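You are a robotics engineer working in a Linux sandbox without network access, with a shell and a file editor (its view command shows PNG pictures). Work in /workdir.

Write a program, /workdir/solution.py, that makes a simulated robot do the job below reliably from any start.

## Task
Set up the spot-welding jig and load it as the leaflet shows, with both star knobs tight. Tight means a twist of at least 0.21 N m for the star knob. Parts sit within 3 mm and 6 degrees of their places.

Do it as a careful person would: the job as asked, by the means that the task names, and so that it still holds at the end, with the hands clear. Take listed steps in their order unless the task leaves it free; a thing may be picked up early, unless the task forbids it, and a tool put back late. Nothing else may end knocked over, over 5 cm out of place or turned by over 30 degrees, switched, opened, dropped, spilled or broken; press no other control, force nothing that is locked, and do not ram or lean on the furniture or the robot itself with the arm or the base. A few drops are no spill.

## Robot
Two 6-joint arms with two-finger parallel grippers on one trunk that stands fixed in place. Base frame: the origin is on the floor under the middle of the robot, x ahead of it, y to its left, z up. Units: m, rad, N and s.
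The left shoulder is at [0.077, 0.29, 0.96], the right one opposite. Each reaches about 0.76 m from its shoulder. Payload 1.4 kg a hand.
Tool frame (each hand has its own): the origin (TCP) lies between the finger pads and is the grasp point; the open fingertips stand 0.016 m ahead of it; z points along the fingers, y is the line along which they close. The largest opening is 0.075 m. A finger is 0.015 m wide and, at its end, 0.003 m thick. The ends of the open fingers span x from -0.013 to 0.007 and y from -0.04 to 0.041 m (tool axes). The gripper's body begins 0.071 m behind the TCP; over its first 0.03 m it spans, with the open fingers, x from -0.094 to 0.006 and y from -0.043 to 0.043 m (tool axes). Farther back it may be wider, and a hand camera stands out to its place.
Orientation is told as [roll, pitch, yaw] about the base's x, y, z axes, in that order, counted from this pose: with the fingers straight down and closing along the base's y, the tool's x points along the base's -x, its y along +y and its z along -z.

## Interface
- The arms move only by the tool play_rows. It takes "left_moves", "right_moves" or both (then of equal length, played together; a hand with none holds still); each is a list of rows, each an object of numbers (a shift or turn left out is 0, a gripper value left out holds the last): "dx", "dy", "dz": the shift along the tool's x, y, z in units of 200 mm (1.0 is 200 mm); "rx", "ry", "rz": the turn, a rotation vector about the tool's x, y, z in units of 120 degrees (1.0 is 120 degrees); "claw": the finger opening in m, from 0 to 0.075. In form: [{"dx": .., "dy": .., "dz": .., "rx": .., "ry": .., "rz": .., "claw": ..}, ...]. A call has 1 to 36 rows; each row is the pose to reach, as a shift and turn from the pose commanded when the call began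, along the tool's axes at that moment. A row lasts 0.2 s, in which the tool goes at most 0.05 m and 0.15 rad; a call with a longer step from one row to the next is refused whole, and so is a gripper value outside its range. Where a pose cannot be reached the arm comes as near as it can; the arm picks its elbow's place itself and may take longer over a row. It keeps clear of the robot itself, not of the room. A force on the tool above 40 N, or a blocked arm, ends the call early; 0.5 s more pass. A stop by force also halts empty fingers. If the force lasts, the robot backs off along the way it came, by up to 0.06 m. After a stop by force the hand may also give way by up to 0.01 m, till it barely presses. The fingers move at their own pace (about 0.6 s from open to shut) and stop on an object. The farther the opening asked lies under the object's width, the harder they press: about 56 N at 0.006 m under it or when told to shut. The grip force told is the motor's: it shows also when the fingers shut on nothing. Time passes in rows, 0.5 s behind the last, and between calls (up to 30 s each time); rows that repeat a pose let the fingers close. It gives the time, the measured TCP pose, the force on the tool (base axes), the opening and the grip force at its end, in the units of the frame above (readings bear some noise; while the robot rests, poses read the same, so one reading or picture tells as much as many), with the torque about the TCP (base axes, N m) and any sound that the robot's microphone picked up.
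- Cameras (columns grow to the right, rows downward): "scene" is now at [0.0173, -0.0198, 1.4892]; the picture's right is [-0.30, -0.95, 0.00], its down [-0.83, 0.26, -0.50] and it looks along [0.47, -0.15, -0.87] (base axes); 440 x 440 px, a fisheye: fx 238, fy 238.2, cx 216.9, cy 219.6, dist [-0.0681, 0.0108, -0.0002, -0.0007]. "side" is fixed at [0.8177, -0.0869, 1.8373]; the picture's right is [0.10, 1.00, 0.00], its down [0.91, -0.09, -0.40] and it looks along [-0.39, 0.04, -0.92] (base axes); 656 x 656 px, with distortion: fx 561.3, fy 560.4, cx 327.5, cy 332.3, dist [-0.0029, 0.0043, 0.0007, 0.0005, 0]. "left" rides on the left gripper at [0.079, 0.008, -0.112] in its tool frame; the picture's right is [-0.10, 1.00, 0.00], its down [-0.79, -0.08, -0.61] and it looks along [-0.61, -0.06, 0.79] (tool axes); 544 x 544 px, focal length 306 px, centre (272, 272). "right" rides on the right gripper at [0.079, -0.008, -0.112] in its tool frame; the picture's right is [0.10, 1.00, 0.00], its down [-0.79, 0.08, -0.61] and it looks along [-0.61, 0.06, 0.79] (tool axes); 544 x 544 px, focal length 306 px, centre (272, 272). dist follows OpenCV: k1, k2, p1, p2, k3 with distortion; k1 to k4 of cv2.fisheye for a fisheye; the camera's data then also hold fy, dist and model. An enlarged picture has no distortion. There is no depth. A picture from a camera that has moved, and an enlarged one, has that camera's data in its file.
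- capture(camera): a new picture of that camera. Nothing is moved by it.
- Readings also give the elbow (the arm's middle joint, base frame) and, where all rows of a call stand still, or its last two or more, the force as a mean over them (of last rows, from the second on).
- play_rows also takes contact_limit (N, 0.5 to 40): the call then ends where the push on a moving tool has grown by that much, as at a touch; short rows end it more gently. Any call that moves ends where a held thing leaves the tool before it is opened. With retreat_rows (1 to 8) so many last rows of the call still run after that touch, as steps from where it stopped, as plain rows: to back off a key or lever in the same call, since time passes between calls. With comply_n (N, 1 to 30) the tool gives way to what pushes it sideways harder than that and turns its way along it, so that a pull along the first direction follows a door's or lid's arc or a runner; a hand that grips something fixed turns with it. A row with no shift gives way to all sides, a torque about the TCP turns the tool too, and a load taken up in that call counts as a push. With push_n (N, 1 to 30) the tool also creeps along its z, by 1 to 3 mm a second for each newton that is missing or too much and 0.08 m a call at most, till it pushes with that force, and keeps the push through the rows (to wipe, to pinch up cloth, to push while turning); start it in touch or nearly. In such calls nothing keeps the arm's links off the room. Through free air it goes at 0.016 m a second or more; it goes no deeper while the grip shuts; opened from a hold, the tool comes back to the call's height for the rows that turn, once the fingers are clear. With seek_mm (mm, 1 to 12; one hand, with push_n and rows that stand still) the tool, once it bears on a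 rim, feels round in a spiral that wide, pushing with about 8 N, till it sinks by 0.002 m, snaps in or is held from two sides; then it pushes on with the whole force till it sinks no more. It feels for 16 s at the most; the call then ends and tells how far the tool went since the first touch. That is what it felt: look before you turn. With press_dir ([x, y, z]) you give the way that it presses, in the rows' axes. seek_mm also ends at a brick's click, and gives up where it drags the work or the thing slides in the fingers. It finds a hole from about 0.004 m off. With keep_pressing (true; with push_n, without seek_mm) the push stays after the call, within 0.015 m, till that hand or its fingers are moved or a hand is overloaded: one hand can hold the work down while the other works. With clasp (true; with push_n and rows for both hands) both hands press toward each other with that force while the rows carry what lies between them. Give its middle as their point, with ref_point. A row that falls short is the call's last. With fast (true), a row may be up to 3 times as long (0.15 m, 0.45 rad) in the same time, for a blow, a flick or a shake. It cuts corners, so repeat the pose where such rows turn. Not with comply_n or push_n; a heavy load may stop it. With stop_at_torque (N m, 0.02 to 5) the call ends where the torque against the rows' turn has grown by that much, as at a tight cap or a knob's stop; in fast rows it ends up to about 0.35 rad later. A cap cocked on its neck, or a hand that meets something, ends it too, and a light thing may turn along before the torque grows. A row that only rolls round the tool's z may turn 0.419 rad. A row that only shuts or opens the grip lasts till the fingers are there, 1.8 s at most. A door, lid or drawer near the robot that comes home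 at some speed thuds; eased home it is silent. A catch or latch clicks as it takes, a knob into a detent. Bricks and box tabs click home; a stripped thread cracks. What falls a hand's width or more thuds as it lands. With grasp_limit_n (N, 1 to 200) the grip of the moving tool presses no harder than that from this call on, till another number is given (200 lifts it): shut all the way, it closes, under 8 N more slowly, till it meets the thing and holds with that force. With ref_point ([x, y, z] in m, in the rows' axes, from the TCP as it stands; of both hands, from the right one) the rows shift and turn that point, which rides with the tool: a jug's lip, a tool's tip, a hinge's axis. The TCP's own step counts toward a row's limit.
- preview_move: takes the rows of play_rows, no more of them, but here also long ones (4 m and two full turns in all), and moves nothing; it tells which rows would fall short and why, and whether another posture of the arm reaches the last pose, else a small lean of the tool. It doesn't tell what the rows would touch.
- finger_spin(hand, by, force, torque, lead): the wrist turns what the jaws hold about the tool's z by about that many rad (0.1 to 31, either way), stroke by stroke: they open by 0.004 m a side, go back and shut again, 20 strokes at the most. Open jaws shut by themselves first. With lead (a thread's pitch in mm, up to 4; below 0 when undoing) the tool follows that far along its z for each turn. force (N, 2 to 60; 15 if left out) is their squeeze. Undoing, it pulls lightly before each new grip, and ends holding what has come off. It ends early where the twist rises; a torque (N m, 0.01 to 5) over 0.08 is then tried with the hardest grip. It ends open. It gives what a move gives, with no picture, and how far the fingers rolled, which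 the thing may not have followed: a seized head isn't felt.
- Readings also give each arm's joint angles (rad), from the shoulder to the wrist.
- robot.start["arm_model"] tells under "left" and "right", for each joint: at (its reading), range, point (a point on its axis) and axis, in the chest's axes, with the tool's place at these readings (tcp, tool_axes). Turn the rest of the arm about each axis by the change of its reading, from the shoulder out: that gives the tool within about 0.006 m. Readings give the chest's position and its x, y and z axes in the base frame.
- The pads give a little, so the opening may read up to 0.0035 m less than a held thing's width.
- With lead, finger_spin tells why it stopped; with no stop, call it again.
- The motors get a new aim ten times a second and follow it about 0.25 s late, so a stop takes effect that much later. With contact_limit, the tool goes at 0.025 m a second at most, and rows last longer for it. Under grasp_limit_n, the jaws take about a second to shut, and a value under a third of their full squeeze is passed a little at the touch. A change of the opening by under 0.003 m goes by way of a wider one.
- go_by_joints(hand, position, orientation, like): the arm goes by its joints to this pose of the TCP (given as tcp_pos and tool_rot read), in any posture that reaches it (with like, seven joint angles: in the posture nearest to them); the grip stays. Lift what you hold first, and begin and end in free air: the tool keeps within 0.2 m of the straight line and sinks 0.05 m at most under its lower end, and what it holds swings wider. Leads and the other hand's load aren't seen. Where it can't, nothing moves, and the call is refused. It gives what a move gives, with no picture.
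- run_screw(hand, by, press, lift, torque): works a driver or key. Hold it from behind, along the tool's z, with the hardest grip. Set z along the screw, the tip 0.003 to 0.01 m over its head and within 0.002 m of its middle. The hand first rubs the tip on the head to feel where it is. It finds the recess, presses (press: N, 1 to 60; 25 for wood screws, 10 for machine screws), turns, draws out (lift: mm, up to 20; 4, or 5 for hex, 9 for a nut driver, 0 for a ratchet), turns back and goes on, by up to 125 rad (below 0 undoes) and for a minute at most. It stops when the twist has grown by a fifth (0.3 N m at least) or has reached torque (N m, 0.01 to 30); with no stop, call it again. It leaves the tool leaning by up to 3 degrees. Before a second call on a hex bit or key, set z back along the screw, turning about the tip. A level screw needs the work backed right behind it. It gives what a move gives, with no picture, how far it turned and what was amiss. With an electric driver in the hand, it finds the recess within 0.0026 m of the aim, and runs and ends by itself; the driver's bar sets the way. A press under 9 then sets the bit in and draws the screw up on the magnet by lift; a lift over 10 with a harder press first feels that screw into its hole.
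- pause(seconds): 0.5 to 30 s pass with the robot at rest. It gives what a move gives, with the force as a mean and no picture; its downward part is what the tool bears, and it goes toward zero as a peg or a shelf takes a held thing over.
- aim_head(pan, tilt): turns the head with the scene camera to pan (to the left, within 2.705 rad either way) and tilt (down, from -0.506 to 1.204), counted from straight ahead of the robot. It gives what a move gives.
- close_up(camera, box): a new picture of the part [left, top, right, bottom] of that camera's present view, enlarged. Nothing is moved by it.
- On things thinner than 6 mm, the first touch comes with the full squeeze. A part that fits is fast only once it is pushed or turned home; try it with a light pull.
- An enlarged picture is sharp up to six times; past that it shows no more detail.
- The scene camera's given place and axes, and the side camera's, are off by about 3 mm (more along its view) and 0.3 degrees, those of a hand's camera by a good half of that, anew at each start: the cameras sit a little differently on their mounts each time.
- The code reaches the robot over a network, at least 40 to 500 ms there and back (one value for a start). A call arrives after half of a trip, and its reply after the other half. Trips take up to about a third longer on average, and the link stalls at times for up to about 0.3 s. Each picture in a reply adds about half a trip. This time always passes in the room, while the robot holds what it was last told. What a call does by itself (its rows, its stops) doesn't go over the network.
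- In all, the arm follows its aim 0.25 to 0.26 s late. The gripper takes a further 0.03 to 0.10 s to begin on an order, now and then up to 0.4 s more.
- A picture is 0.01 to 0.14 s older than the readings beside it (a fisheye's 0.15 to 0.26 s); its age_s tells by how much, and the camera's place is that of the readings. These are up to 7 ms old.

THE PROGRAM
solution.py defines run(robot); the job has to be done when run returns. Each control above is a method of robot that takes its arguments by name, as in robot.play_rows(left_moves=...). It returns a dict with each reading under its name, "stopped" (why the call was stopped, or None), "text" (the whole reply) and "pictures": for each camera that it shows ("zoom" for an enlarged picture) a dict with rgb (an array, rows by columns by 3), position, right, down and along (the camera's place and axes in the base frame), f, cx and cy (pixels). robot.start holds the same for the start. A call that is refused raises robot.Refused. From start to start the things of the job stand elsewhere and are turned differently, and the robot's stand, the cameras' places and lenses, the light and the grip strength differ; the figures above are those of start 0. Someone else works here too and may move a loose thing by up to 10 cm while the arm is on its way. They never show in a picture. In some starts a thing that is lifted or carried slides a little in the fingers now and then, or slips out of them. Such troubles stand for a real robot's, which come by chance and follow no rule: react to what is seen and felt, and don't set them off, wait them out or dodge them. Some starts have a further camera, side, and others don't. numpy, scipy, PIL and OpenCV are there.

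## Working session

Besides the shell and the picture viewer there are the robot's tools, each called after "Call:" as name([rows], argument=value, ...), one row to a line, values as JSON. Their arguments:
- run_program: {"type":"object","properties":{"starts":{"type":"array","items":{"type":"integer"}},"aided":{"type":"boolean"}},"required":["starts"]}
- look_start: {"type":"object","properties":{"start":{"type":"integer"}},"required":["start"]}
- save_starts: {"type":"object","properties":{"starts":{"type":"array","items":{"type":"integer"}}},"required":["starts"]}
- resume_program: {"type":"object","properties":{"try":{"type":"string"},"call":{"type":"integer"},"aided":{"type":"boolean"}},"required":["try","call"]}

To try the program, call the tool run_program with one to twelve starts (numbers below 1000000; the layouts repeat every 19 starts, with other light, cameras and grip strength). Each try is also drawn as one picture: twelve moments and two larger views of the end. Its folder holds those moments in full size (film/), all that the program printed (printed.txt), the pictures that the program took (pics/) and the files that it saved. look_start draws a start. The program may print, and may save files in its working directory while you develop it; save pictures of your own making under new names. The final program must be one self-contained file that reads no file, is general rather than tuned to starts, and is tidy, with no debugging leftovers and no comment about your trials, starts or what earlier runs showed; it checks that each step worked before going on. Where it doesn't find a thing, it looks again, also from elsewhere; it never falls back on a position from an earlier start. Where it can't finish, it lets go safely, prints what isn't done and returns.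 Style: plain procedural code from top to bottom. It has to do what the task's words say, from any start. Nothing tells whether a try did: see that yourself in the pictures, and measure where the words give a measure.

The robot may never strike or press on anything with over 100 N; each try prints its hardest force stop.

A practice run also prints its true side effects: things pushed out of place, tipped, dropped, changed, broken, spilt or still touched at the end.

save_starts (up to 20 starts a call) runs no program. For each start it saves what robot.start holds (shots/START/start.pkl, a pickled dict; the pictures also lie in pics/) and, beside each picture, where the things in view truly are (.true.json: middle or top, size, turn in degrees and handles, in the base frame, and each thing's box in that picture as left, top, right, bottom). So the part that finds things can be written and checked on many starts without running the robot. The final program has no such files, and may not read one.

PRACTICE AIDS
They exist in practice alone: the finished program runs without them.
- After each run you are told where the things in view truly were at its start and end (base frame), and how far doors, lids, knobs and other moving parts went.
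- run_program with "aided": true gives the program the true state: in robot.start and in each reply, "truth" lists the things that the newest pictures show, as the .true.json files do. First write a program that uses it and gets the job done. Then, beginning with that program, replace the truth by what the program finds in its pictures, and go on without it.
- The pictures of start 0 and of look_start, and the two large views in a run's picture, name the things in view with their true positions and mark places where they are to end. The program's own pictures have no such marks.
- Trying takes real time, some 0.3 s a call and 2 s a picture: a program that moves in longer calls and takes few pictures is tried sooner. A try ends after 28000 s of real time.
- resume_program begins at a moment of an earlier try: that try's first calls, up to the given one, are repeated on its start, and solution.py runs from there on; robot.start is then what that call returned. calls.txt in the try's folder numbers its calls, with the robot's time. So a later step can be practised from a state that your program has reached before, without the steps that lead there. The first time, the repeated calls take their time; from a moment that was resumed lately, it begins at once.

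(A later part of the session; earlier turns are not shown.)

```bash
cd /workdir && cat src/p1_geom.py src/p2_shapes.py src/p3_vision.py
```

```text
"""Sets up the spot-welding jig and loads it as its leaflet shows.

The head camera finds the jig and the loose parts by fitting their known edges. Each arm is
calibrated on the jig's plate. A part goes to its place in one or more hops (it is set down
and taken anew where one grasp or one arm cannot do it), guided by the hand's camera.
Lengths are in m, angles in rad; a pose is a 4 x 4 matrix in the base frame.
"""
import cv2
import numpy as np
from scipy.spatial import ConvexHull
from scipy.spatial.transform import Rotation


class Record:
    """A plain bag of named values."""

    def __init__(self, **values):
        vars(self).update(values)


X, Y, Z = np.eye(3)
MM = 0.001
DEG = np.pi / 180
RANDOM = np.random.default_rng(0)
job = Record()


# ---------------------------------------------------------------- poses

def norm(v):
    return np.linalg.norm(v, axis=-1)


def unit(v):
    return v / (norm(v)[..., None] + 1e-12)


def rot(vector):
    return Rotation.from_rotvec(vector).as_matrix()


def rotvec(R):
    return Rotation.from_matrix(R).as_rotvec()


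def frame(p=(0, 0, 0), R=np.eye(3)):
    p, R = np.asarray(p, float), np.asarray(R, float)
    T = np.zeros(np.broadcast_shapes(p.shape[:-1], R.shape[:-2]) + (4, 4))
    T[..., :3, :3], T[..., :3, 3], T[..., 3, 3] = R, p, 1
    return T


def turn(axis, angle):
    angle = np.asarray(angle, float)
    return frame(R=rot(angle.reshape(-1, 1) * axis).reshape(angle.shape + (3, 3)))


def inv(T):
    R = np.swapaxes(T[..., :3, :3], -1, -2)
    return frame(-(R @ T[..., :3, 3:])[..., 0], R)


def apply(T, points):
    return np.asarray(points) @ np.swapaxes(T[..., :3, :3], -1, -2) + (
        T[:3, 3] if T.ndim == 2 else T[..., None, :3, 3])


def nudge(d):
    d = np.asarray(d, float)
    return frame(d[..., :3], rot(d[..., 3:]))


def offset(A, B):
    """The shift and the turn, in base axes, that take pose B to pose A."""
    R = A[..., :3, :3] @ np.swapaxes(B[..., :3, :3], -1, -2)
    return np.concatenate([A[..., :3, 3] - B[..., :3, 3], rotvec(R)], -1)


def lifted(T, height):
    return frame(Z * height) @ T


def heading(T):
    return np.arctan2(T[1, 0], T[0, 0])


def wrapped(angle, period=2 * np.pi):
    return (angle + period / 2) % period - period / 2


# ---------------------------------------------------------------- the things' shapes
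# An edge is a set of rows: point, direction, dark side (0 if unknown) and the side from which
# it shows (0 if from any). Solids are convex and hide what lies behind them. Rods are upright
# cylinders, whose outline depends on the view. All of these are given in mm.

def line(a, b, step=3, facing=(0, 0, 0)):
    a, b = np.array(a, float), np.array(b, float)
    n = max(2, int(norm(b - a) / step))
    points = a + (b - a) * (np.arange(n)[:, None] + 0.5) / n
    return np.c_[points, np.tile(np.r_[unit(b - a), 0, facing], (n, 1))]


def circle(x, y, z, r, n=24, dark=0, facing=(0, 0), lobes=0.0):
    a = (np.arange(n) + 0.5) * 2 * np.pi / n
    out, along = np.c_[np.cos(a), np.sin(a), 0 * a], np.c_[-np.sin(a), np.cos(a), 0 * a]
    radius = (r + lobes * np.cos(6 * a))[:, None]
    along = unit(along * radius - out * 6 * lobes * np.sin(6 * a)[:, None])
    side = np.cross(along, Z) * facing[0] + Z * facing[1]
    return np.c_[(x, y, z) + out * radius, along, np.full(n, dark), side]


def rectangle(x0, x1, y0, y1, z, corner=0, step=3):
    return np.vstack([line((x0 + corner, y, z), (x1 - corner, y, z), step) for y in (y0, y1)]
                     + [line((x, y0 + corner, z), (x, y1 - corner, z), step) for x in (x0, x1)])


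def box(x0, x1, y0, y1, z0, z1):
    return np.array([(x, y, z) for x in (x0, x1) for y in (y0, y1) for z in (z0, z1)], float)


def drum(x, y, rings, n=16):
    a = np.arange(n) * 2 * np.pi / n
    return np.vstack([np.c_[x + r * np.cos(a), y + r * np.sin(a), np.full(n, z)] for r, z in rings])


def patch(xs, ys, zs):
    return np.stack(np.meshgrid(xs, ys, zs), -1).reshape(-1, 3).astype(float)


def planes(points):
    return np.unique(ConvexHull(points).equations.round(5), axis=0)


def shape(edges, solids, rods=(), skin=(), **facts):
    edges = np.vstack(edges)
    edges[:, :3] *= MM
    return Record(edges=edges, hulls=[s * MM for s in solids], solids=[planes(s * MM) for s in solids],
                  corners=np.vstack(solids) * MM, rods=rods, skin=np.reshape(skin, (-1, 3)) * MM, **facts)


def post_shape(pin):
    edges = [circle(0, 0, 42, 11.45, 40), circle(0, 0, 41, 12.4, 40, facing=(1, 1)),
             circle(0, 0, 14.6, 12.4, 40), circle(0, 0, 1.3, 8)]
    solids = [drum(0, 0, [(12.4, 14.4), (12.4, 41), (11.45, 42)], 24), drum(0, 0, [(8, 0), (8, 14.4)])]
    rods = [(0, 0, 12.4, 15, 40), (0, 0, 8, 1, 14)]
    if pin:
        edges.append(circle(0, 0, 42, 4, 12))
        solids.append(drum(0, 0, [(4, 42), (4, 48), (1.3, 56)], 12))
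        rods.append((0, 0, 4, 42, 48))
    skin = drum(0, 0, [(4, 0), (8, 6), (12.5, 21), (12.5, 28), (12.5, 35), (8, 42)], 12)
    return shape(edges, solids, rods, skin, width=25 * MM, middle=26 * MM, turns=0)


def knob_shape():
    edges = [circle(0, 0, 18, 15.6, 60, lobes=1.3), circle(0, 0, 17.1, 16.3, 60, facing=(1, 1), lobes=1.3),
             circle(0, 0, 7, 16.3, 60, facing=(1, 0), lobes=1.3), circle(0, 0, 18, 4.1, 20, dark=1),
             circle(0, 0, 7, 16.3, 60, facing=(-0.2, -1), lobes=1.3), circle(0, 0, 0, 9, 30, facing=(0, -1)),
             circle(0, 0, 0, 4.1, 20, dark=-1, facing=(0, -1))]
    solids = [drum(0, 0, [(15.8, 7.3), (15.8, 16.5)], 12), drum(0, 0, [(9, 0), (9, 7.3)], 12)]
    skin = drum(0, 0, [(7, 18), (12, 18), (16, 12), (12, 7.2), (6.5, 0)], 12)
    return shape(edges, solids, [(0, 0, 9, 0, 7)], skin, width=32 * MM, middle=10 * MM, turns=6)


def strap_shape():
    edges = [rectangle(-41, 41, -13, 13, z, corner=4) for z in (0.3, 11.7)]
    for x in (3, 29):
        edges += [circle(x, 0, 12, 5.4, dark=1), circle(x, 0, 11.15, 4.55, dark=1, facing=(-1, 1))]
    skin = np.vstack([patch(np.linspace(-36, 36, 9), (-9, 9), 12), patch((-33, -23, -13, 16), 0, 12)])
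    return shape(edges, [box(-41, 41, -13, 13, 0, 11.2)], (), skin, width=26 * MM, middle=6 * MM, turns=1)


def channel_shape():
    edges, solids = [], [box(-62, 62, -17.4, 17.4, 0, 1)]
    for s in (-1, 1):
        edges += [circle(50 * s, 0, 1, 4.8), line((62 * s, -17, 0.8), (62 * s, 17, 0.8)),
                  line((-62, 17.3 * s, 21.6), (62, 17.3 * s, 21.6), 4),
                  line((-62, 17.4 * s, 0), (62, 17.4 * s, 0), 4, facing=Y * s),
                  line((-62, 16.3 * s, 1.2), (62, 16.3 * s, 1.2), 8, facing=-Y * s),
                  line((-62, 17.4 * s, 0), (62, 17.4 * s, 0), 4, facing=-Z), circle(50 * s, 0, 0, 4.8, facing=(0, -1))]
        edges += [line((x, 17.2 * s, 0), (x, 17.2 * s, 21.6)) for x in (-62, 62)]
        solids.append(box(-62, 62, 16.4 * s, 17.4 * s, 0, 21.6))
    skin = np.vstack([patch(np.linspace(-40, 40, 7), (-10, 0, 10), 1.2), patch((-57, 57), (-11, 11), 1.2),
                      patch(np.linspace(-54, 54, 7), (-17.5, -16.3, 16.3, 17.5), 14), patch(np.linspace(-40, 40, 7), (-9, 9), -0.1)])
    return shape(edges, solids, (), skin, width=35 * MM, middle=7 * MM, turns=2)


def panel_shape():
    edges = [circle(x, y, 1, 4.8) for x in (-50, 50) for y in (-50, 50)]
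    for s in (-1, 1):
        edges += [line((-64, y * s, z), (64, y * s, z), 5) for y, z in ((115.9, 0.8), (12.8, 19.3), (13.1, 1.2))]
        edges.append(line((64 * s, -13, 19.3), (64 * s, 13, 19.3)))
        for x in (-64, 64):
            edges += [line((x, 13 * s, 0.8), (x, 116 * s, 0.8), 5), line((x, 12.9 * s, 1), (x, 12.9 * s, 19))]
    solids = [box(-64, 64, -116, 116, 0, 1), box(-64, 64, -12.9, 12.9, 0, 19.3)]
    skin = np.vstack([patch((-57, -30, 0, 30, 57), (-108, -80, -35, 35, 80, 108), 1.2), patch((-50, 0, 50), 0, 19.3)])
    return shape(edges, solids, (), skin, width=26 * MM, middle=3 * MM, turns=2)


def holder_shape():
    edges = [rectangle(-105, 105, -50, 50, z, corner=8, step=6) for z in (0, 18)]
    skin = patch(np.linspace(-98, 98, 5), (-44, 0, 44), 18)
    return shape(edges, [box(-105, 105, -50, 50, 0, 18)], (), skin, middle=9 * MM, turns=2)


def plate_shape():
    edges = [rectangle(-81.8, 81.8, -177.8, 177.8, 0, corner=8, step=6)]
    edges += [circle(x, y, 0, 4.95, 12, dark=1) for x in (-64, 64) for y in (-160, 160)]
    for x, y, _ in patch((-50, 0, 50), (-100, -50, 0, 50, 100), 0):
        edges += [circle(x, y, 0, 9.08, 20, dark=1), circle(x, y, -1, 8.12, 20, dark=1, facing=(-1, 1))]
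    solids, rods = [box(-82, 82, -178, 178, -18, -1)], []
    for s in (-1, 1):
        y0, y1 = sorted((150 * s, 174 * s))
        edges += [rectangle(-13.4, 13.4, y0, y1, z, corner=1) for z in (0, 29.2)]
        edges += [line((x, y, 0), (x, y, 29.2)) for x in (-13.4, 13.4) for y in (y0, y1)]
        edges += [circle(0, 136 * s, 51.6, 3.1, 12), circle(0, 162 * s, 40.8, 2.1, 8)]
        solids += [box(-13.4, 13.4, y0, y1, 0, 29.2), drum(0, 136 * s, [(3.9, 0), (3.9, 50.8), (3.1, 51.6)], 12),
                   drum(0, 162 * s, [(4, 29), (4, 38.8), (2.1, 40.8)], 12)]
        rods += [(0, 136 * s, 3.9, 0, 50), (0, 162 * s, 4.05, 29.2, 38)]
    return shape(edges, solids, rods)


def finger_points(gap, side):
    """Corners of one finger in the tool's frame, in mm."""
    points = np.array([(-3, 0, 16.5), (6, 0, 16.5), (-3, 3, 16.5), (6, 3, 16.5), (8, 0, 0), (8, 6, 0),
                       (-65, 0, -70), (9, 0, -70), (-65, 28, -70), (9, 28, -70)], float)
    return (points + Y * gap / MM / 2) * (1, side, 1)


def gripper_solids(gap):
    hulls = [box(-100, 8, -90, 90, -200, -69), finger_points(gap, 1), finger_points(gap, -1)]
    return [planes(points * MM) for points in hulls]


PLATE = plate_shape()
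PLATE_THICKNESS = 18 * MM
SHAPES = {"gold": post_shape(True), "copper": post_shape(False), "black": post_shape(False),
          "panel": panel_shape(), "channel": channel_shape(), "strap": strap_shape(),
          "knob": knob_shape(), "holder": holder_shape()}
POSTS = ("gold", "copper", "black")


# ---------------------------------------------------------------- fitting shapes to pictures

def camera_pose(picture):
    axes = np.array([picture["right"], picture["down"], picture["along"]]).T
    return frame(picture["position"], rot(rotvec(axes)))


def make_view(picture, pose, hidden=()):
    """A picture with its camera's pose and the solids that block its view."""
    image = np.sqrt(picture["rgb"].astype(np.float32) + 8) * 16
    return Record(T=pose, f=picture["f"], centre=np.array([picture["cx"], picture["cy"]]) - 0.5,
                  rgb=picture["rgb"], image=image, soft=cv2.GaussianBlur(image, (0, 0), 0.8),
                  size=np.array(image.shape[1::-1]), hidden=list(hidden), maps={}, zoom=1)


def project(view, points):
    q = apply(inv(view.T), points)
    return view.f * q[..., :2] / np.maximum(q[..., 2:], 1e-3) + view.centre


def on_level(view, pixels, z):
    """Where the rays through these pixels meet the level z."""
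    rays = np.c_[(pixels - view.centre) / view.f, np.ones(len(pixels))] @ view.T[:3, :3].T
    return view.T[:3, 3] + rays * ((z - view.T[2, 3]) / np.minimum(rays[:, 2], -0.05))[:, None]


def placed(solids, T):
    return [faces @ inv(T) for faces in solids]


def blocked(points, eye, solids, margin):
    hidden = np.zeros(len(points), bool)
    for faces in solids:
        a = points @ faces[:, :3].T + faces[:, 3] - margin
        b = faces[:, :3] @ eye + faces[:, 3] - margin
        near = np.flatnonzero(~(a[:, b > 0] > 0).any(1))
        a = a[near]
        t = a / np.where(np.abs(a - b) < 1e-12, 1e-12, a - b)
        hidden[near] |= np.where(a > 0, t, 0).max(1) < np.where(b > 0, t, 1).min(1)
    return hidden


def in_sight(sh, T, view, points, hidden):
    """Which of these points of the shape the view shows."""
    world = apply(T, points)
    pixels = project(view, world)
    seen = ((pixels > 3) & (pixels < view.size - 4)).all(1)
    seen[seen] = ~blocked(points[seen], apply(inv(T), view.T[:3, 3]), sh.solids, -0.3 * MM)
    seen[seen] = ~blocked(world[seen], view.T[:3, 3], hidden, -0.3 * MM)
    seen[seen] = ~blocked(world[seen], view.T[:3, 3], view.hidden, 0.5 * MM)
    return seen


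def outline(sh, T, view, hidden=()):
    """The edge points of the shape that the view shows, in the shape's own frame."""
    eye = apply(inv(T), view.T[:3, 3])
    edges = [sh.edges]
    for x, y, r, z0, z1 in sh.rods:
        d = eye[:2] / MM - (x, y)
        for side in (-1, 1) if norm(d) > 1.2 * r else ():
            a = np.arctan2(d[1], d[0]) + side * np.arccos(r / norm(d))
            p = (x + r * np.cos(a), y + r * np.sin(a))
            edges.append(line((*p, z0), (*p, z1), 2) * np.r_[[MM] * 3, [1] * 7])
    edges = np.vstack(edges)
    edges = edges[((eye - edges[:, :3]) * edges[:, 7:]).sum(1) >= 0]
    return edges[in_sight(sh, T, view, edges[:, :3], hidden)]


def doubt(across, height, tilt, yaw):
    """Standard errors of a pose, from mm and degrees."""
    return np.array([across * MM, across * MM, height * MM, tilt * DEG, tilt * DEG, yaw * DEG])


def edge_maps(view, shrink):
    """How near each pixel of the shrunk picture is to an edge, for eight directions."""
    if shrink not in view.maps:
        size = np.rint(view.size / shrink).astype(int).tolist()
        image = cv2.GaussianBlur(cv2.resize(view.image, size, interpolation=cv2.INTER_AREA), (0, 0), 0.7)
        gx, gy = cv2.Sobel(image, cv2.CV_32F, 1, 0) / 8, cv2.Sobel(image, cv2.CV_32F, 0, 1) / 8
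        xx, xy, yy = (cv2.transform(g, np.full((1, 3), 1 / 3)) for g in (gx * gx, gx * gy, gy * gy))
        angles = np.arange(8) * np.pi / 8
        maps = np.array([np.sqrt(np.abs(xx * c * c + xy * (2 * c * s) + yy * s * s))
                         for c, s in zip(np.cos(angles).tolist(), np.sin(angles).tolist())])
        maps = np.maximum(maps - np.roll(maps, 4, 0), 0)
        maps = [cv2.GaussianBlur(m / (m + 4), (0, 0), 0.8) for m in maps]
        view.maps[shrink] = np.pad([m - 0.6 * cv2.blur(m, (15, 15)) for m in maps], ((0, 0), (1, 1), (1, 1)))
    return view.maps[shrink]


def match(edges, poses, view, shrink, most=200):
    """For each pose, how well the edges lie on edges of the picture."""
    if len(edges) < 8:
        return np.zeros(len(poses))
    edges = edges[np.linspace(0, len(edges) - 1, min(most, len(edges))).astype(int)].astype(np.float32)
    maps = edge_maps(view, shrink)
    A = (inv(view.T) @ poses).astype(np.float32)
    q, d = ((A[:, :3, :3].reshape(-1, 3) @ e.T).reshape(len(A), 3, -1) for e in (edges[:, :3], edges[:, 3:6]))
    q += A[:, :3, 3:]
    u, v = q[:, 0] / q[:, 2], q[:, 1] / q[:, 2]
    way = np.rint(np.arctan2(d[:, 0] - u * d[:, 2], v * d[:, 2] - d[:, 1]) * (8 / np.pi)).astype(int) % 8
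    col, row = (((w * view.f + (c + 0.5)) * ((n - 2) / size) + 1).clip(0, n - 1).astype(int)
                for w, c, n, size in zip((u, v), view.centre.tolist(), maps.shape[:0:-1], view.size.tolist()))
    return maps[way, row, col].mean(1)


def tint(sh, poses, view, colour, hidden):
    """For each pose, how much of the shape's face has its colour; the first pose tells what shows."""
    skin = sh.skin[in_sight(sh, poses[0], view, sh.skin, hidden)]
    col, row = np.rint(project(view, apply(poses, skin))).clip(0, view.size - 1).astype(int).transpose(2, 0, 1)
    return colour[row, col].sum(1) / (len(skin) + 0.1)


def search(sh, T, views, pivot, sigma, shrinks, hidden=(), tries=1500, colour=None):
    """The best matching pose near T, found coarse to fine; sigma is its doubt about the pivot."""
    sigma = np.maximum(sigma, 1e-7)
    best, spread, found = np.zeros((1, 6)), 1.0, T
    for shrink in shrinks:
        steps = np.vstack([best, best[RANDOM.integers(len(best), size=tries)]
                           + RANDOM.normal(size=(tries, 6)) * sigma * spread])
        poses = pivot @ nudge(steps) @ (inv(pivot) @ T)
        score = np.mean([match(outline(sh, found, view, hidden), poses, view, shrink * view.zoom) for view in views], 0)
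        if colour is not None:
            score = score + 0.4 * tint(sh, poses, views[0], colour, hidden)
        order = np.argsort(0.001 * ((steps / sigma) ** 2).sum(1) - score)[:15]
        best, found, spread = steps[order], poses[order[0]], spread * 0.4
    return found, score[order[0]]


def edge_candidates(view, pixels, normals, dark, reach):
    """Offsets along the normals at which the picture has edges, and their weights."""
    steps = np.arange(-reach - 2, reach + 2.01, 0.5)
    across = np.c_[normals[:, 1], -normals[:, 0]]
    profile = 0
    for aside in (-1.5, 0, 1.5):
        q = ((pixels + aside * across)[:, None] + steps[:, None] * normals[:, None]).astype(np.float32)
        profile = profile + cv2.remap(view.soft, q[..., 0], q[..., 1], cv2.INTER_CUBIC,
                                      borderMode=cv2.BORDER_REPLICATE) / 3
    slope = (profile[:, 3:] - profile[:, :-3]) / 1.5
    g = np.sqrt((slope ** 2).mean(2)) * np.where(slope.mean(2) * dark[:, None] < 0, 0.4, 1)
    left, mid, right = g[:, :-2], g[:, 1:-1], g[:, 2:]
    peak = (mid >= left) & (mid > right)
    spots = steps[1:-4] + 0.75 + peak * 0.25 * (right - left) / np.maximum(2 * mid - left - right, 1e-6)
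    return spots, peak * mid ** 2 / (mid ** 2 + 4) * mid / (g.max(1, keepdims=True) + 1e-6)


def refine(items, T, views, pivot, sigma, start=None, hidden=(), reaches=(5, 3, 2)):
    """Fits a rigid group of (shape, place in the group) to the views' edges; T is the prior pose."""
    sigma = np.maximum(sigma, 1e-7)
    fit = Record(T=T if start is None else start, share=0.0, count=0, info=np.zeros((6, 6)))
    for reach in reaches:
        rows = []
        for i, (sh, place) in enumerate(items):
            pose = fit.T @ place
            others = [s for j, (o, p) in enumerate(items) if j != i for s in placed(o.solids, fit.T @ p)]
            for view in views:
                edges = outline(sh, pose, view, others + list(hidden))
                if len(edges) == 0:
                    continue
                points = apply(pose, edges[:, :3])
                pixels = project(view, points)
                along = unit(project(view, points + 1e-4 * edges[:, 3:6] @ pose[:3, :3].T) - pixels)
                normals = np.c_[-along[:, 1], along[:, 0]]
                q = apply(inv(view.T), points)
                a = np.c_[normals, -(normals * q[:, :2]).sum(1) / q[:, 2]] * view.f / q[:, 2:]
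                a = a @ view.T[:3, :3].T @ pivot[:3, :3]
                rows.append((np.c_[a, np.cross(apply(inv(pivot), points), a)],
                             *edge_candidates(view, pixels, normals, edges[:, 6], reach)))
        if not rows:
            break
        J, spots, weight = (np.vstack(column) for column in zip(*rows))
        so_far = offset(inv(pivot) @ fit.T @ inv(T) @ pivot, np.eye(4))
        step = np.zeros(6)
        for width in np.geomspace(0.6 * reach, max(0.7, 0.25 * reach), 5):
            w = weight * np.exp(-0.5 * ((spots - (J @ step)[:, None]) / width) ** 2)
            trust = w.sum(1) / (w.sum(1) + 0.15)
            target = (w * spots).sum(1) / (w.sum(1) + 1e-9)
            weighted = J.T * trust / (2 * max(width, 0.8)) ** 2
            fit.info = weighted @ J
            step = np.linalg.solve(fit.info + np.diag(sigma ** -2.0), weighted @ target - so_far / sigma ** 2)
        fit.T = pivot @ nudge(step) @ inv(pivot) @ fit.T
        fit.share, fit.count = float((trust > 0.45).mean()), len(J)
    return fit
```

```bash
cd /workdir && cat src/p4_arm.py src/p5_survey.py
```

```text
# ---------------------------------------------------------------- the arms
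# Joints, alike for both arms: swing, shoulder, elbow, wrist pitch, wrist yaw, roll.

DOWN = frame(R=np.diag([-1.0, 1.0, -1.0]))
STRETCH = 5
FRICTION = np.array([2.5, 11, 2.5, 2.5, 5, 4]) * 1e-3
BACK_OFF = np.array([13, 32, 18, 18, 19, 18]) * 1e-3
COMPLIANCE = np.array([0, 11, 14, 105, 125, 0]) * 1e-3
WEIGHTS = {"gold": 1.2, "copper": 1.4, "black": 1.3, "panel": 3.4, "channel": 1.05, "strap": 1.6, "knob": 0.1}


def make_arm(name, start):
    """Link lengths and joint ranges, taken from the robot's own description."""
    model = start["arm_model"][name]
    side = 1 if name == "left" else -1
    points = np.array(model["point"])[[0, 1, 3, 4, 5, 6]] + start["chest position"]
    at, limits = np.array(model["at"])[[0, 1, 3, 4, 5, 6]], np.array(model["range"])[[0, 1, 3, 4, 5, 6]]
    axis = np.array(model["axis"][5])
    wrist = points[4] - axis * ((points[4] - points[5]) @ axis)
    upper, fore = points[2] - points[1], points[3] - points[2]
    slopes = [np.arctan2(v[2], v @ np.cross(model["axis"][1], Z)) for v in (upper, fore)]
    tcp = np.array(model["tool_axes"]) @ (np.array(model["tcp"]) + start["chest position"] - wrist)
    limits = np.sort((limits - [[0], [0], [0], [0], [np.pi / 2], [0]]) * [[-side], [1], [1], [1], [side], [side]])
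    arm = Record(name=name, side=side, base=np.r_[points[0, :2], points[1, 2]], tcp=tcp, limits=limits,
                 links=(norm(points[1, :2] - points[0, :2]), norm(upper), norm(fore), norm(wrist - points[3])),
                 bend=at[2] - slopes[0] + slopes[1], errors=np.zeros(len(ERROR_SIGMA)), sightings=[],
                 parked=False, astray=False, lead=np.zeros(6), sag=np.zeros(6))
    arm.aim = reading(arm)
    arm.mount = inv(arm.aim) @ camera_pose(start["pictures"][name])
    return arm


def forward(arm, q):
    q = np.asarray(q, float)
    slopes = (0 * q[..., 0], np.pi / 2 - q[..., 1], np.pi / 2 + arm.bend - q[..., 1:3].sum(-1),
              np.pi / 2 - q[..., 1:4].sum(-1))
    out = sum(length * np.cos(a) for length, a in zip(arm.links, slopes))
    up = sum(length * np.sin(a) for length, a in zip(arm.links, slopes))
    return (frame(arm.base) @ turn(Z, q[..., 0]) @ frame(np.stack([out, 0 * out, up], -1))
            @ turn(Y, q[..., 1:4].sum(-1) - np.pi) @ turn(X, q[..., 4]) @ turn(Z, q[..., 5]) @ DOWN @ frame(arm.tcp))


def solve(arm, T):
    """Joint angles for tool poses, and their slack: how far they stay from the joints' limits, or STRETCH
    times how far from full stretch. Below 0, the pose is out of reach."""
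    wrist = T[..., :3, 3] - T[..., :3, :3] @ arm.tcp - arm.base
    swing = np.arctan2(wrist[..., 1], wrist[..., 0])
    c, s = np.cos(swing), np.sin(swing)
    zx, zy, zz = (T[..., i, 2] for i in range(3))
    pitch = np.arctan2(-(c * zx + s * zy), -zz)
    yaw = np.arcsin(np.clip(c * zy - s * zx, -1, 1))
    roll = np.arctan2(s * T[..., 0, 0] - c * T[..., 1, 0], c * T[..., 1, 1] - s * T[..., 0, 1])
    stub, upper, fore, last = arm.links
    out = norm(wrist[..., :2]) - stub + last * np.sin(pitch)
    up = wrist[..., 2] + last * np.cos(pitch)
    span = np.hypot(out, up)
    fold = np.arccos(np.clip((span ** 2 - upper ** 2 - fore ** 2) / (2 * upper * fore), -1, 1))
    shoulder = np.pi / 2 - np.arctan2(up, out) - np.arctan2(fore * np.sin(fold), upper + fore * np.cos(fold))
    q = np.stack([swing, shoulder, fold + arm.bend, pitch + np.pi - shoulder - fold - arm.bend, yaw, roll], -1)
    slack = np.minimum(q - arm.limits[:, 0], arm.limits[:, 1] - q).min(-1)
    return q, np.minimum(slack, (upper + fore - span) * STRETCH)


def tool_pose(position, yaw, pitch):
    """Fingers closing level; pitch leans them away from the camera's side."""
    return frame(position) @ turn(Z, yaw) @ turn(Y, -np.asarray(pitch)) @ DOWN


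def reading(arm):
    R = Rotation.from_euler("xyz", job.reply[arm.name + "_tool_rot"]).as_matrix()
    return frame(job.reply[arm.name + "_tcp_pos"], R) @ DOWN


def finger_gap(arm):
    return job.reply[arm.name + "_finger_gap"]


# What the readings miss: joint offsets, sag under gravity, the arm's seat, the camera's mount.
ERROR_SIGMA = np.r_[10, 10, 8, 50, 30, 50, 6, 4, 10, 6, 15, 5, 7, 5, 12, 0.1, [1.2] * 3, [3] * 3] * 1e-3


def joint_errors(q, errors):
    upper, fore, hand = np.sin(q[..., 1]), np.sin(q[..., 1:3].sum(-1) - 0.24), np.sin(q[..., 1:4].sum(-1))
    sag = np.stack([0 * upper, (upper + 0.7 * fore - 1.3) * errors[6], (fore - 0.9) * errors[7],
                    hand * errors[8], np.sin(q[..., 4]) * errors[9], 0 * upper], -1)
    return errors[:6] + sag


def base_shift(arm, errors):
    return frame(arm.base) @ nudge(errors[10:16]) @ frame(-arm.base)


def true_pose(arm, q, errors):
    return base_shift(arm, errors) @ forward(arm, q + joint_errors(q, errors))


def where(arm):
    """The tool's true pose, as well as the calibration tells it."""
    return true_pose(arm, joints_now(arm), arm.errors)


def joints_for(arm, T):
    """The joint readings at which the tool truly has this pose, and the least slack, read or true."""
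    q, slack = solve(arm, inv(base_shift(arm, arm.errors)) @ T)
    q = q - joint_errors(q, arm.errors)
    read = np.minimum(q - arm.limits[:, 0], arm.limits[:, 1] - q).min(-1)
    return q, np.min([slack, read, solve(arm, T)[1]], 0)


def inward(arm, poses):
    return unit((arm.base - poses[..., :3, 3]) * (1, 1, 0))


def over(arm, T, heights):
    """Poses at these heights over T, drawn toward the shoulder where the arm would be too stretched."""
    poses = frame(np.multiply.outer(heights, Z)) @ T
    least = np.minimum(joints_for(arm, T)[1], 0.04) + np.minimum(heights, 0.04) / 2
    for _ in range(3):
        lack = np.clip(least - joints_for(arm, poses)[1], 0, 0.15) / STRETCH
        poses = frame(inward(arm, poses) * lack[..., None]) @ poses
    return poses


def mount(arm, errors):
    return frame(errors[16:19]) @ arm.mount @ frame(R=rot(errors[19:22]))


def call(name, **arguments):
    reply = getattr(job.robot, name)(**arguments)
    if "time" in reply and "left_tcp_pos" in reply:
        job.reply = reply
    return reply


def play(arm, joints, claw=None, **options):
    """Runs the arm through these joint angles, a row or more for each; False if it was stopped."""
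    arm.parked = False
    joints = np.clip(joints, arm.limits[:, 0] + 0.004, arm.limits[:, 1] - 0.004)
    poses = forward(arm, [q for a, b in zip([aimed(arm), *joints], joints) for q in joint_path(arm, a, b, 0.045, 0.14)])
    for first in range(0, len(poses), 36):
        chunk = poses[first:first + 36]
        steps = offset(inv(arm.aim) @ chunk, np.eye(4)) / np.r_[[0.2] * 3, [120 * DEG] * 3]
        rows = [dict(zip(("dx", "dy", "dz", "rx", "ry", "rz"), step.tolist())) for step in steps]
        for row in rows if claw is not None else ():
            row["claw"] = float(claw)
        reply = call("play_rows", **{arm.name + "_moves": rows}, **options)
        arm.aim = chunk[-1]
        if "left the tool" in str(reply["stopped"]):
            job.held = None
        if reply["stopped"] or "out of reach" in reply["text"] or "push_n" in options:
            arm.aim, arm.astray = reading(arm), True
            return False
    return True


def regain(arm):
    """After a stop, the pose last commanded is known only roughly: this commands a known one."""
    if arm.astray:
        names = [arm.name + suffix for suffix in ("_tcp_pos", "_tool_rot", "_joint angles")]
        aim, (position, orientation, like) = reading(arm), (list(job.reply[name]) for name in names)
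        try:
            call("go_by_joints", hand=arm.name, position=position, orientation=orientation, like=like)
            arm.aim, arm.astray = aim, False
        except job.robot.Refused:
            arm.aim = reading(arm)


def aimed(arm):
    return solve(arm, arm.aim)[0]


def joints_now(arm):
    return solve(arm, reading(arm))[0]


def joint_path(arm, start, end, step=0.04, angle=0.125):
    """Joint angles along a straight joint move, each pose near enough to the one before."""
    fine = np.linspace(start, end, 41)
    poses = forward(arm, fine)
    d = offset(poses[1:], poses[:-1])
    way = np.r_[0, np.cumsum(np.maximum(norm(d[:, :3]) / step, norm(d[:, 3:]) / angle) + 1e-6)]
    stops = np.linspace(0, way[-1], int(np.ceil(way[-1])) + 1)[1:]
    return list(np.stack([np.interp(stops, way, column) for column in fine.T], -1))


def braced(arm, q):
    """The aim that keeps the joints at q, although they give way under the part that is held."""
    levers = (forward(arm, q[..., None, :] + np.eye(6) * 1e-3)[..., 2, 3] - forward(arm, q)[..., None, 2, 3]) * 1e3
    return q + arm.sag + COMPLIANCE * levers * (WEIGHTS[job.held.kind] if job.held else 0)


def upright_path(arm, T, start, end, step):
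    """Joint angles that carry the tool from one height over the pose T to another."""
    heights = np.linspace(start, end, int(abs(end - start) / step) + 2)[1:]
    return list(braced(arm, joints_for(arm, over(arm, T, heights))[0]) + arm.lead)


def run_in(arm, T, start):
    """Joint angles that bring each joint to T from the side that it leaves when the tool sinks.

    So friction holds each joint back by a known amount, which the aim makes up for.
    """
    q, above = joints_for(arm, over(arm, T, np.array([0, 3 * MM])))[0]
    arm.lead = FRICTION * np.sign(q - above)
    path = [braced(arm, q) + arm.lead + (above - q - BACK_OFF * np.sign(q - above)) * share
            for share in (1, 0.55, 0.25, 0.08, 0)]
    return joint_path(arm, start, path[0], 0.015, 0.08) + path


def learn_sag(arm, T):
    """Learns from the miss of the pose T how far the joints stay behind their aim."""
    arm.sag = (arm.sag + (joints_for(arm, T)[0] - joints_now(arm)) / 2).clip(-0.03, 0.03)


def settle(arm, T, tolerance, tries=3):
    """Brings the tool to rest at T; False if something holds it back."""
    for _ in range(tries):
        path = run_in(arm, T, aimed(arm))
        if not play(arm, path + path[-1:]) or norm(offset(T, where(arm))[:3]) > 14 * MM:
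            return False
        learn_sag(arm, T)
        miss = offset(T, where(arm))
        if max(norm(miss[:2]), abs(miss[2]) / 2) < tolerance:
            break
    return True


def rise(arm, height):
    """Lifts the tool straight up from where it is; False if it was stopped."""
    T, arm.sag = where(arm), np.zeros(6)
    arm.lead = FRICTION * np.sign(joints_for(arm, lifted(T, 3 * MM))[0] - joints_for(arm, T)[0])
    slow = min(height, 18 * MM)
    path = upright_path(arm, T, 0, slow, 5 * MM) + upright_path(arm, T, slow, height, 12 * MM)
    return play(arm, path + path[-1:] * 2)


def set_fingers(arm, gap, rows=4):
    return play(arm, [aimed(arm)] * rows, claw=gap)


def hand_view(arm):
    """A picture from the hand's camera, placed by the calibration."""
    picture = call("capture", camera=arm.name)["pictures"][arm.name]
    q = solve(arm, camera_pose(picture) @ inv(arm.mount))[0]
    tool = true_pose(arm, q, arm.errors)
    view = make_view(picture, tool @ mount(arm, arm.errors), placed(gripper_solids(finger_gap(arm)), tool))
    view.q, view.tool = q, tool
    return view


def note_sighting(arm, view, fit):
    """Keeps where the camera truly was, going by a fit of the jig about the tool's point."""
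    spread = np.linalg.inv(fit.info + np.eye(6)) / 2 + np.diag(doubt(0.5, 0.5, 0.09, 0.09) ** 2)
    if joints_for(arm, view.tool)[1] > 0.07:
        arm.sightings.append((view.q, job.plate @ inv(fit.T) @ view.T, np.linalg.inv(np.linalg.cholesky(spread))))


def calibrate(arm):
    """Fits the arm's errors to its sightings of the jig."""
    q, cameras, weights = (np.array(column) for column in zip(*arm.sightings))

    def misfit(errors):
        d = offset(true_pose(arm, q, errors) @ mount(arm, errors) @ inv(arm.mount), cameras @ inv(arm.mount))
        return (weights @ d[..., None])[..., 0]

    for _ in range(3):
        r = misfit(arm.errors)
        trust = np.minimum(1, 5 / (norm(r)[:, None] + 1e-9)) ** 0.5
        J = np.array([(trust * (misfit(arm.errors + d) - r)).ravel() for d in np.diag(ERROR_SIGMA * 1e-3)]).T * 1e3
        gradient = J.T @ (trust * r).ravel() + arm.errors / ERROR_SIGMA
        arm.errors = arm.errors - ERROR_SIGMA * np.linalg.solve(J.T @ J + np.eye(len(gradient)), gradient)


# ---------------------------------------------------------------- finding the things on the table

COUNTS = {"holder": 1, "panel": 1, "channel": 2, "strap": 2, "gold": 4, "copper": 2, "black": 2, "knob": 2}
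ON_SIDE = turn(Y, np.pi / 2)
RESTS = {kind: [np.eye(4)] + [ON_SIDE] * (kind in POSTS) for kind in COUNTS}
CELL = 2 * MM
MAP_SIZE = np.array([500, 1000])
MAP_CORNER = np.array([0.0, -1.0])
TALL = 0.3


def stitched(tiles, f=700.0, size=(1700, 440)):
    """One picture from enlarged parts of a view, which differ in exposure."""
    total, weights = np.zeros(size[::-1] + (3,), np.float32), np.full(size[::-1] + (1,), 1e-9, np.float32)
    for tile in tiles:
        s = f / tile["f"]
        M = np.c_[np.eye(2) * s, (np.array(size) - 1) / 2 - s * (np.array([tile["cx"], tile["cy"]]) - 0.5)]
        image = cv2.warpAffine(tile["rgb"].astype(np.float32), M, size, None, cv2.INTER_CUBIC, cv2.BORDER_REPLICATE)
        weight = cv2.warpAffine(np.float32(np.outer(*map(np.hanning, tile["rgb"].shape[:2]))), M, size)[..., None]
        both = (np.minimum(weight, weights) > 1e-4)[..., 0]
        if both.any():
            image *= np.median((total[both] / weights[both] + 1) / (image[both].clip(0) + 1), 0)
        total, weights = total + image * weight, weights + weight
    return {"rgb": (total / weights).clip(0, 255), "f": f, "cx": size[0] / 2, "cy": size[1] / 2}


def overview():
    """The head's view of the whole table, with both arms out of the way."""
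    for arm in job.arms:
        park(arm)
    lens, tiles = job.lens, []
    for middle in (0.3, -0.3, 0.9, -0.9):
        a = np.arctan(middle + np.array([-0.318, 0.318]))
        left, right = (lens["cx"] + lens["f"] * a * np.polyval(np.r_[lens["dist"][::-1], 1], a * a)).tolist()
        part = [left, lens["cy"] - 25, right, lens["cy"] + 25]
        tiles.append(call("close_up", camera="scene", box=part)["pictures"]["zoom"])
    return make_view(stitched(tiles), job.levelling @ camera_pose(tiles[0]))


def find_plate(view):
    """Finds the jig's plate, and turns the head camera's frame so that the plate is level in it."""
    grid = patch(np.arange(0.3, 0.8, 0.008), np.arange(-0.45, 0.45, 0.008), np.arange(-30, 31, 3) * DEG)
    for height, yaw in [(z, a) for a in (0, 60 * DEG, -60 * DEG) for z in (0.76, 0.72, 0.8)]:
        poses = frame(grid * (1, 1, 0) + Z * height) @ turn(Z, grid[:, 2] + yaw)
        face = PLATE.edges[PLATE.edges[:, 2] == 0]
        score = np.concatenate([match(face, chunk, view, 4, 100) for chunk in np.array_split(poses, 40)])
        found = []
        for _ in range(4):
            best = score.argmax()
            score[norm(grid[:, :2] - grid[best, :2]) < 0.03] = -1
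            found.append(search(PLATE, poses[best], [view], poses[best], doubt(6, 10, 0, 2), (3, 2, 1, 1)))
        T = max(found, key=lambda pair: pair[1])[0]
        fit = refine([(PLATE, np.eye(4))], T, [view], T, doubt(10, 10, 0.35, 3))
        if fit.share > 0.8:
            job.plate = frame(fit.T[:3, 3]) @ turn(Z, heading(fit.T))
            job.table = job.plate[2, 3] - PLATE_THICKNESS
            job.levelling = job.plate @ inv(fit.T)
            view.T = job.levelling @ view.T
            return True
    return False


def colour_maps(view):
    """How much each pixel looks like each kind of thing, judged against the table's wood."""
    logs = np.log(cv2.GaussianBlur(view.rgb.astype(np.float32), (0, 0), 0.7) + 12)
    around = apply(job.plate, patch(np.arange(-20, 21), np.arange(-50, 51), 0) * 0.01 - Z * PLATE_THICKNESS)
    col, row = np.rint(project(view, around)).clip(0, view.size - 1).astype(int).T
    warm = logs[row, col][logs[row, col, 0] - logs[row, col, 2] > 0.3]
    logs -= np.median(warm if len(warm) else logs[row, col], 0)
    red, blue, light = logs[..., 0] - logs[..., 1], logs[..., 2] - logs[..., 1], logs[..., 1]
    depth, hue = np.hypot(red, blue), np.arctan2(blue, red) / DEG
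    vivid = np.clip((depth - 0.08) / 0.1, 0, 1)
    gold, copper, strap, cool = (vivid * ((hue > a) & (hue < b)) for a, b in ((-150, -54), (-54, -3), (-3, 72), (78, 170)))
    grey = cool * (depth < 0.6)
    dark = (light < -1.1) & (depth < 0.6) & (gold + copper + strap < 0.9)
    return {"wood": (depth < 0.16) & (light > -0.8), "holder": cool - grey, "gold": gold, "copper": copper,
            "strap": strap * (depth > 0.22), "black": np.maximum(grey * (light < -0.25), dark),
            "knob": np.maximum(grey * (light < 0.05), dark), "panel": grey * (light > -0.6), "channel": grey * (light > -1.3)}


def things(parts):
    return [(PLATE, job.plate)] + [(part.shape, part.T) for part in parts]


def solids_of(items):
    return [faces for sh, T in items for faces in placed(sh.solids, T)]


def centre_of(sh, T):
    return apply(T, Z * sh.middle)


def resting(sh, rest, x, y, yaw, level):
    """The pose of a thing that rests on this level, with its middle over x, y."""
    T = rest @ frame(-Z * sh.middle)
    return frame((x, y, level - apply(T, sh.corners)[:, 2].min())) @ turn(Z, yaw) @ T


def paint(image, pixels, value):
    outer = cv2.convexHull(np.rint(pixels.clip(-5000, 5000) * 8).astype(np.int32))
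    cv2.fillConvexPoly(image, outer, value, cv2.LINE_8, 3)


def disc(radius):
    return cv2.getStructuringElement(cv2.MORPH_ELLIPSE, (2 * round(radius) + 1,) * 2)


def silhouettes(view, items, grow):
    mask = np.zeros(view.size[::-1], np.uint8)
    for sh, T in items:
        for hull in sh.hulls:
            paint(mask, project(view, apply(T, hull)), 1)
    return cv2.dilate(mask, disc(grow))


def cell(points):
    """Row and column of the map's cells under these points."""
    index = np.rint((points[..., :2] - MAP_CORNER) / CELL).clip(0, MAP_SIZE - 1).astype(int)
    return index[..., 0], index[..., 1]


def flattened(view, mask):
    """What the picture's mask tells of each cell of the map, at the table's level."""
    cells = np.float32([(0, 0), (0, 499), (999, 0), (999, 499)])
    pixels = project(view, np.c_[cells[:, ::-1] * CELL + MAP_CORNER, [job.table] * 4])
    M = cv2.getPerspectiveTransform(pixels.astype(np.float32), cells)
    return cv2.warpPerspective(mask.astype(np.uint8), M, (1000, 500), flags=cv2.INTER_NEAREST)


def map_table(view, colours, parts):
    """Maps the table's top, and the heights of whatever isn't one of the known things."""
    wood = cv2.morphologyEx(flattened(view, colours["wood"]), cv2.MORPH_OPEN, disc(2))
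    known = flattened(view, silhouettes(view, things(parts), 4))
    labels = cv2.connectedComponents(wood | known)[1]
    top = np.zeros_like(wood)
    paint(top, np.argwhere((labels == labels[cell(job.plate[:3, 3])]) & (wood > 0))[:, ::-1], 1)
    other, inner, middle = 1 - (wood | known), cv2.erode(top, disc(4)), cell(job.plate[:3, 3])[0]
    other[:middle] &= inner[:middle]
    bulk = cv2.dilate(cv2.morphologyEx(other, cv2.MORPH_OPEN, disc(42)), disc(25)) & other
    bulk = cv2.morphologyEx(bulk, cv2.MORPH_OPEN, disc(12)) & inner
    beside = 1 - cv2.dilate(top, disc(40))
    beside[:top.any(1).argmax()] = 0
    job.top = inner - bulk
    other = cv2.morphologyEx(other & inner, cv2.MORPH_OPEN, disc(3))
    job.strange = np.maximum(other * 0.06, (bulk | beside) * TALL).astype(np.float32)


def examine(kind, T, view, colour, hidden, sigma):
    """Fits one thing near the pose T, and rates the fit from 0 to about 1."""
    sh = SHAPES[kind]
    pivot = frame(centre_of(sh, T))
    T = search(sh, T, [view], pivot, sigma, (2, 1, 1), hidden, 200, colour)[0]
    fit = refine([(sh, np.eye(4))], T, [view], pivot, sigma, hidden=hidden, reaches=(2, 2))
    edges = match(outline(sh, fit.T, view, hidden), fit.T[None], view, 1)[0]
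    inside = tint(sh, fit.T[None], view, colour, hidden)[0]
    mask = silhouettes(view, [(sh, fit.T)], 2)
    ring = cv2.dilate(mask, disc(3)) > mask
    spill = (colour[ring] > 0.95).sum() / (ring.sum() + 1)
    fit.kind = kind
    fit.rating = (1.5 * edges + 0.5) * fit.share * min(inside + 0.3, 1) * min(fit.count / 50, 1) * (1 - min(2 * spill, 0.3))
    return fit


def candidates(kind, view, colour, items, most):
    """Fits of this kind of thing at the places where its colour shows and nothing known explains it."""
    sh, hidden = SHAPES[kind], solids_of(items)
    colour = colour * (1 - silhouettes(view, items, 2))
    size, length = np.sort(np.ptp(sh.corners[:, :2], axis=0))
    span = size * view.f / norm(view.T[:3, 3] - job.plate[:3, 3])
    blurred = cv2.GaussianBlur(colour.astype(np.float32), (0, 0), min(0.35 * span, 20))
    peaks = np.argwhere((blurred > 0.2) & (blurred == cv2.dilate(blurred, np.ones((9, 9)))))
    spots = on_level(view, peaks[np.argsort(-blurred[tuple(peaks.T)]), ::-1], job.table + sh.middle)
    shrinks = np.maximum(np.rint(span / 25 * np.array([1.5, 1])), (2, 1)).clip(1, 4).tolist()
    fits, tried = [], []
    for spot in spots[job.top[cell(spots)] > 0]:
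        if len(tried) == most or any(norm(spot - other) < 0.4 * size for other in tried):
            continue
        tried.append(spot)
        for rest in RESTS[kind]:
            turns = sh.turns if rest[2, 2] > 0.5 else 1
            level = resting(sh, rest, 0, 0, 0, job.table)[2, 3] + (rest[:3, 2] * sh.middle)[2]
            spot = on_level(view, project(view, spot[None]), level)[0]
            starts = [search(sh, resting(sh, rest, *spot[:2], yaw, job.table), [view], frame(spot),
                             doubt(max(length / MM / 7, 5), 0, 0, 8 * (turns > 0)), shrinks, hidden, 150, colour)
                      for yaw in (np.arange(0, 359 / turns, 20) * DEG if turns else [0])]
            for T, _ in sorted(starts, key=lambda pair: -pair[1])[:4]:
                fits.append(examine(kind, T, view, colour, hidden, doubt(2, 0, 0, 5 * (turns > 0))))
    return fits


def overlaps(fit, part):
    points = apply(fit.T, np.vstack([SHAPES[fit.kind].skin * 0.8, Z * SHAPES[fit.kind].middle]))
    faces = planes(apply(part.T, part.shape.corners))
    return ((points @ faces[:, :3].T + faces[:, 3]).max(1) < MM).mean() > 0.15


def new_part(kind, T, rating):
    """A part that has been whole before is in doubt when found anew: it may have fallen any way up."""
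    return Record(kind=kind, shape=SHAPES[kind], T=T, rating=rating, seated=False, tight=False, sure=kind not in job.whole)


def lacking():
    return [kind for kind in COUNTS if sum(part.kind == kind for part in job.parts) < COUNTS[kind]]


def detect(view, colours):
    """Adds to the list of parts those that are lacking and show in this view."""
    for group in (["holder"], ["panel"], ["strap"], ["gold", "copper"], ["black", "knob"], ["channel"]):
        if not set(group) & set(lacking()):
            continue
        fits = [fit for kind in group for fit in candidates(kind, view, colours[kind], things(job.parts), COUNTS[kind] + 4)]
        new = []
        for fit in sorted(fits, key=lambda fit: -fit.rating):
            if fit.rating > 0.55 and not any(overlaps(fit, part) for part in new):
                new.append(new_part(fit.kind, fit.T, fit.rating))
                if fit.kind in lacking():
                    job.parts.append(new[-1])


def changes(view, before):
    """Where an overview differs from an earlier one."""
    ratio = np.log(view.soft / before.soft)
    return np.abs(ratio - np.median(ratio[::4, ::4], (0, 1))).max(2) > 0.07


def reexamine(part, sigma):
    others = things(others_than(part))
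    covered = silhouettes(job.view, others, 2) > silhouettes(job.view, [(part.shape, part.T)], 0)
    return examine(part.kind, part.T, job.view, job.colours[part.kind] * ~covered, solids_of(others), sigma)


def follow(part):
    """Checks in the overview that a part is where it should be; a loose one that isn't there is struck off."""
    fit = reexamine(part, doubt(2, 0, 0, 2 * turnable(part)))
    if part.seated:
        covered = part.kind in POSTS and any(other.kind == "panel" and other.seated for other in job.parts)
        if not covered and fit.count > 40 and (fit.share < 0.6 or norm(offset(fit.T, part.T)[:3]) > 4.5 * MM):
            part.seated = part.sure = False
    elif fit.rating > min(0.7 * part.rating, 0.65) and fit.share > 0.7:
        part.T, part.rating = fit.T, fit.rating
    else:
        job.parts.remove(part)


def survey():
    """Follows the parts in a new overview, finds those that have gone, and maps the table."""
    before, job.view = job.view, overview()
    job.colours, changed = colour_maps(job.view), changes(job.view, before)
    for part in list(job.parts):
        if part is job.handled or changed[silhouettes(job.view, [(part.shape, part.T)], 2) > 0].mean() > 0.03:
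            follow(part)
    if lacking():
        map_table(job.view, job.colours, job.parts)
        detect(job.view, job.colours)
    map_table(job.view, job.colours, job.parts)
    for kind in set(COUNTS) - set(lacking()):
        if all(part.sure for part in job.parts if part.kind == kind):
            job.whole[kind] = job.view
    job.view.spots = np.array([part.T[:3, 3] for part in job.parts]).reshape(-1, 3)
    job.handled = None
    map_heights(job.parts)


def others_than(part):
    return [other for other in job.parts if other is not part]


def turnable(part):
    """Whether a turn about the upright changes how the part looks."""
    return part.shape.turns > 0 or abs(part.T[2, 2]) < 0.7
```

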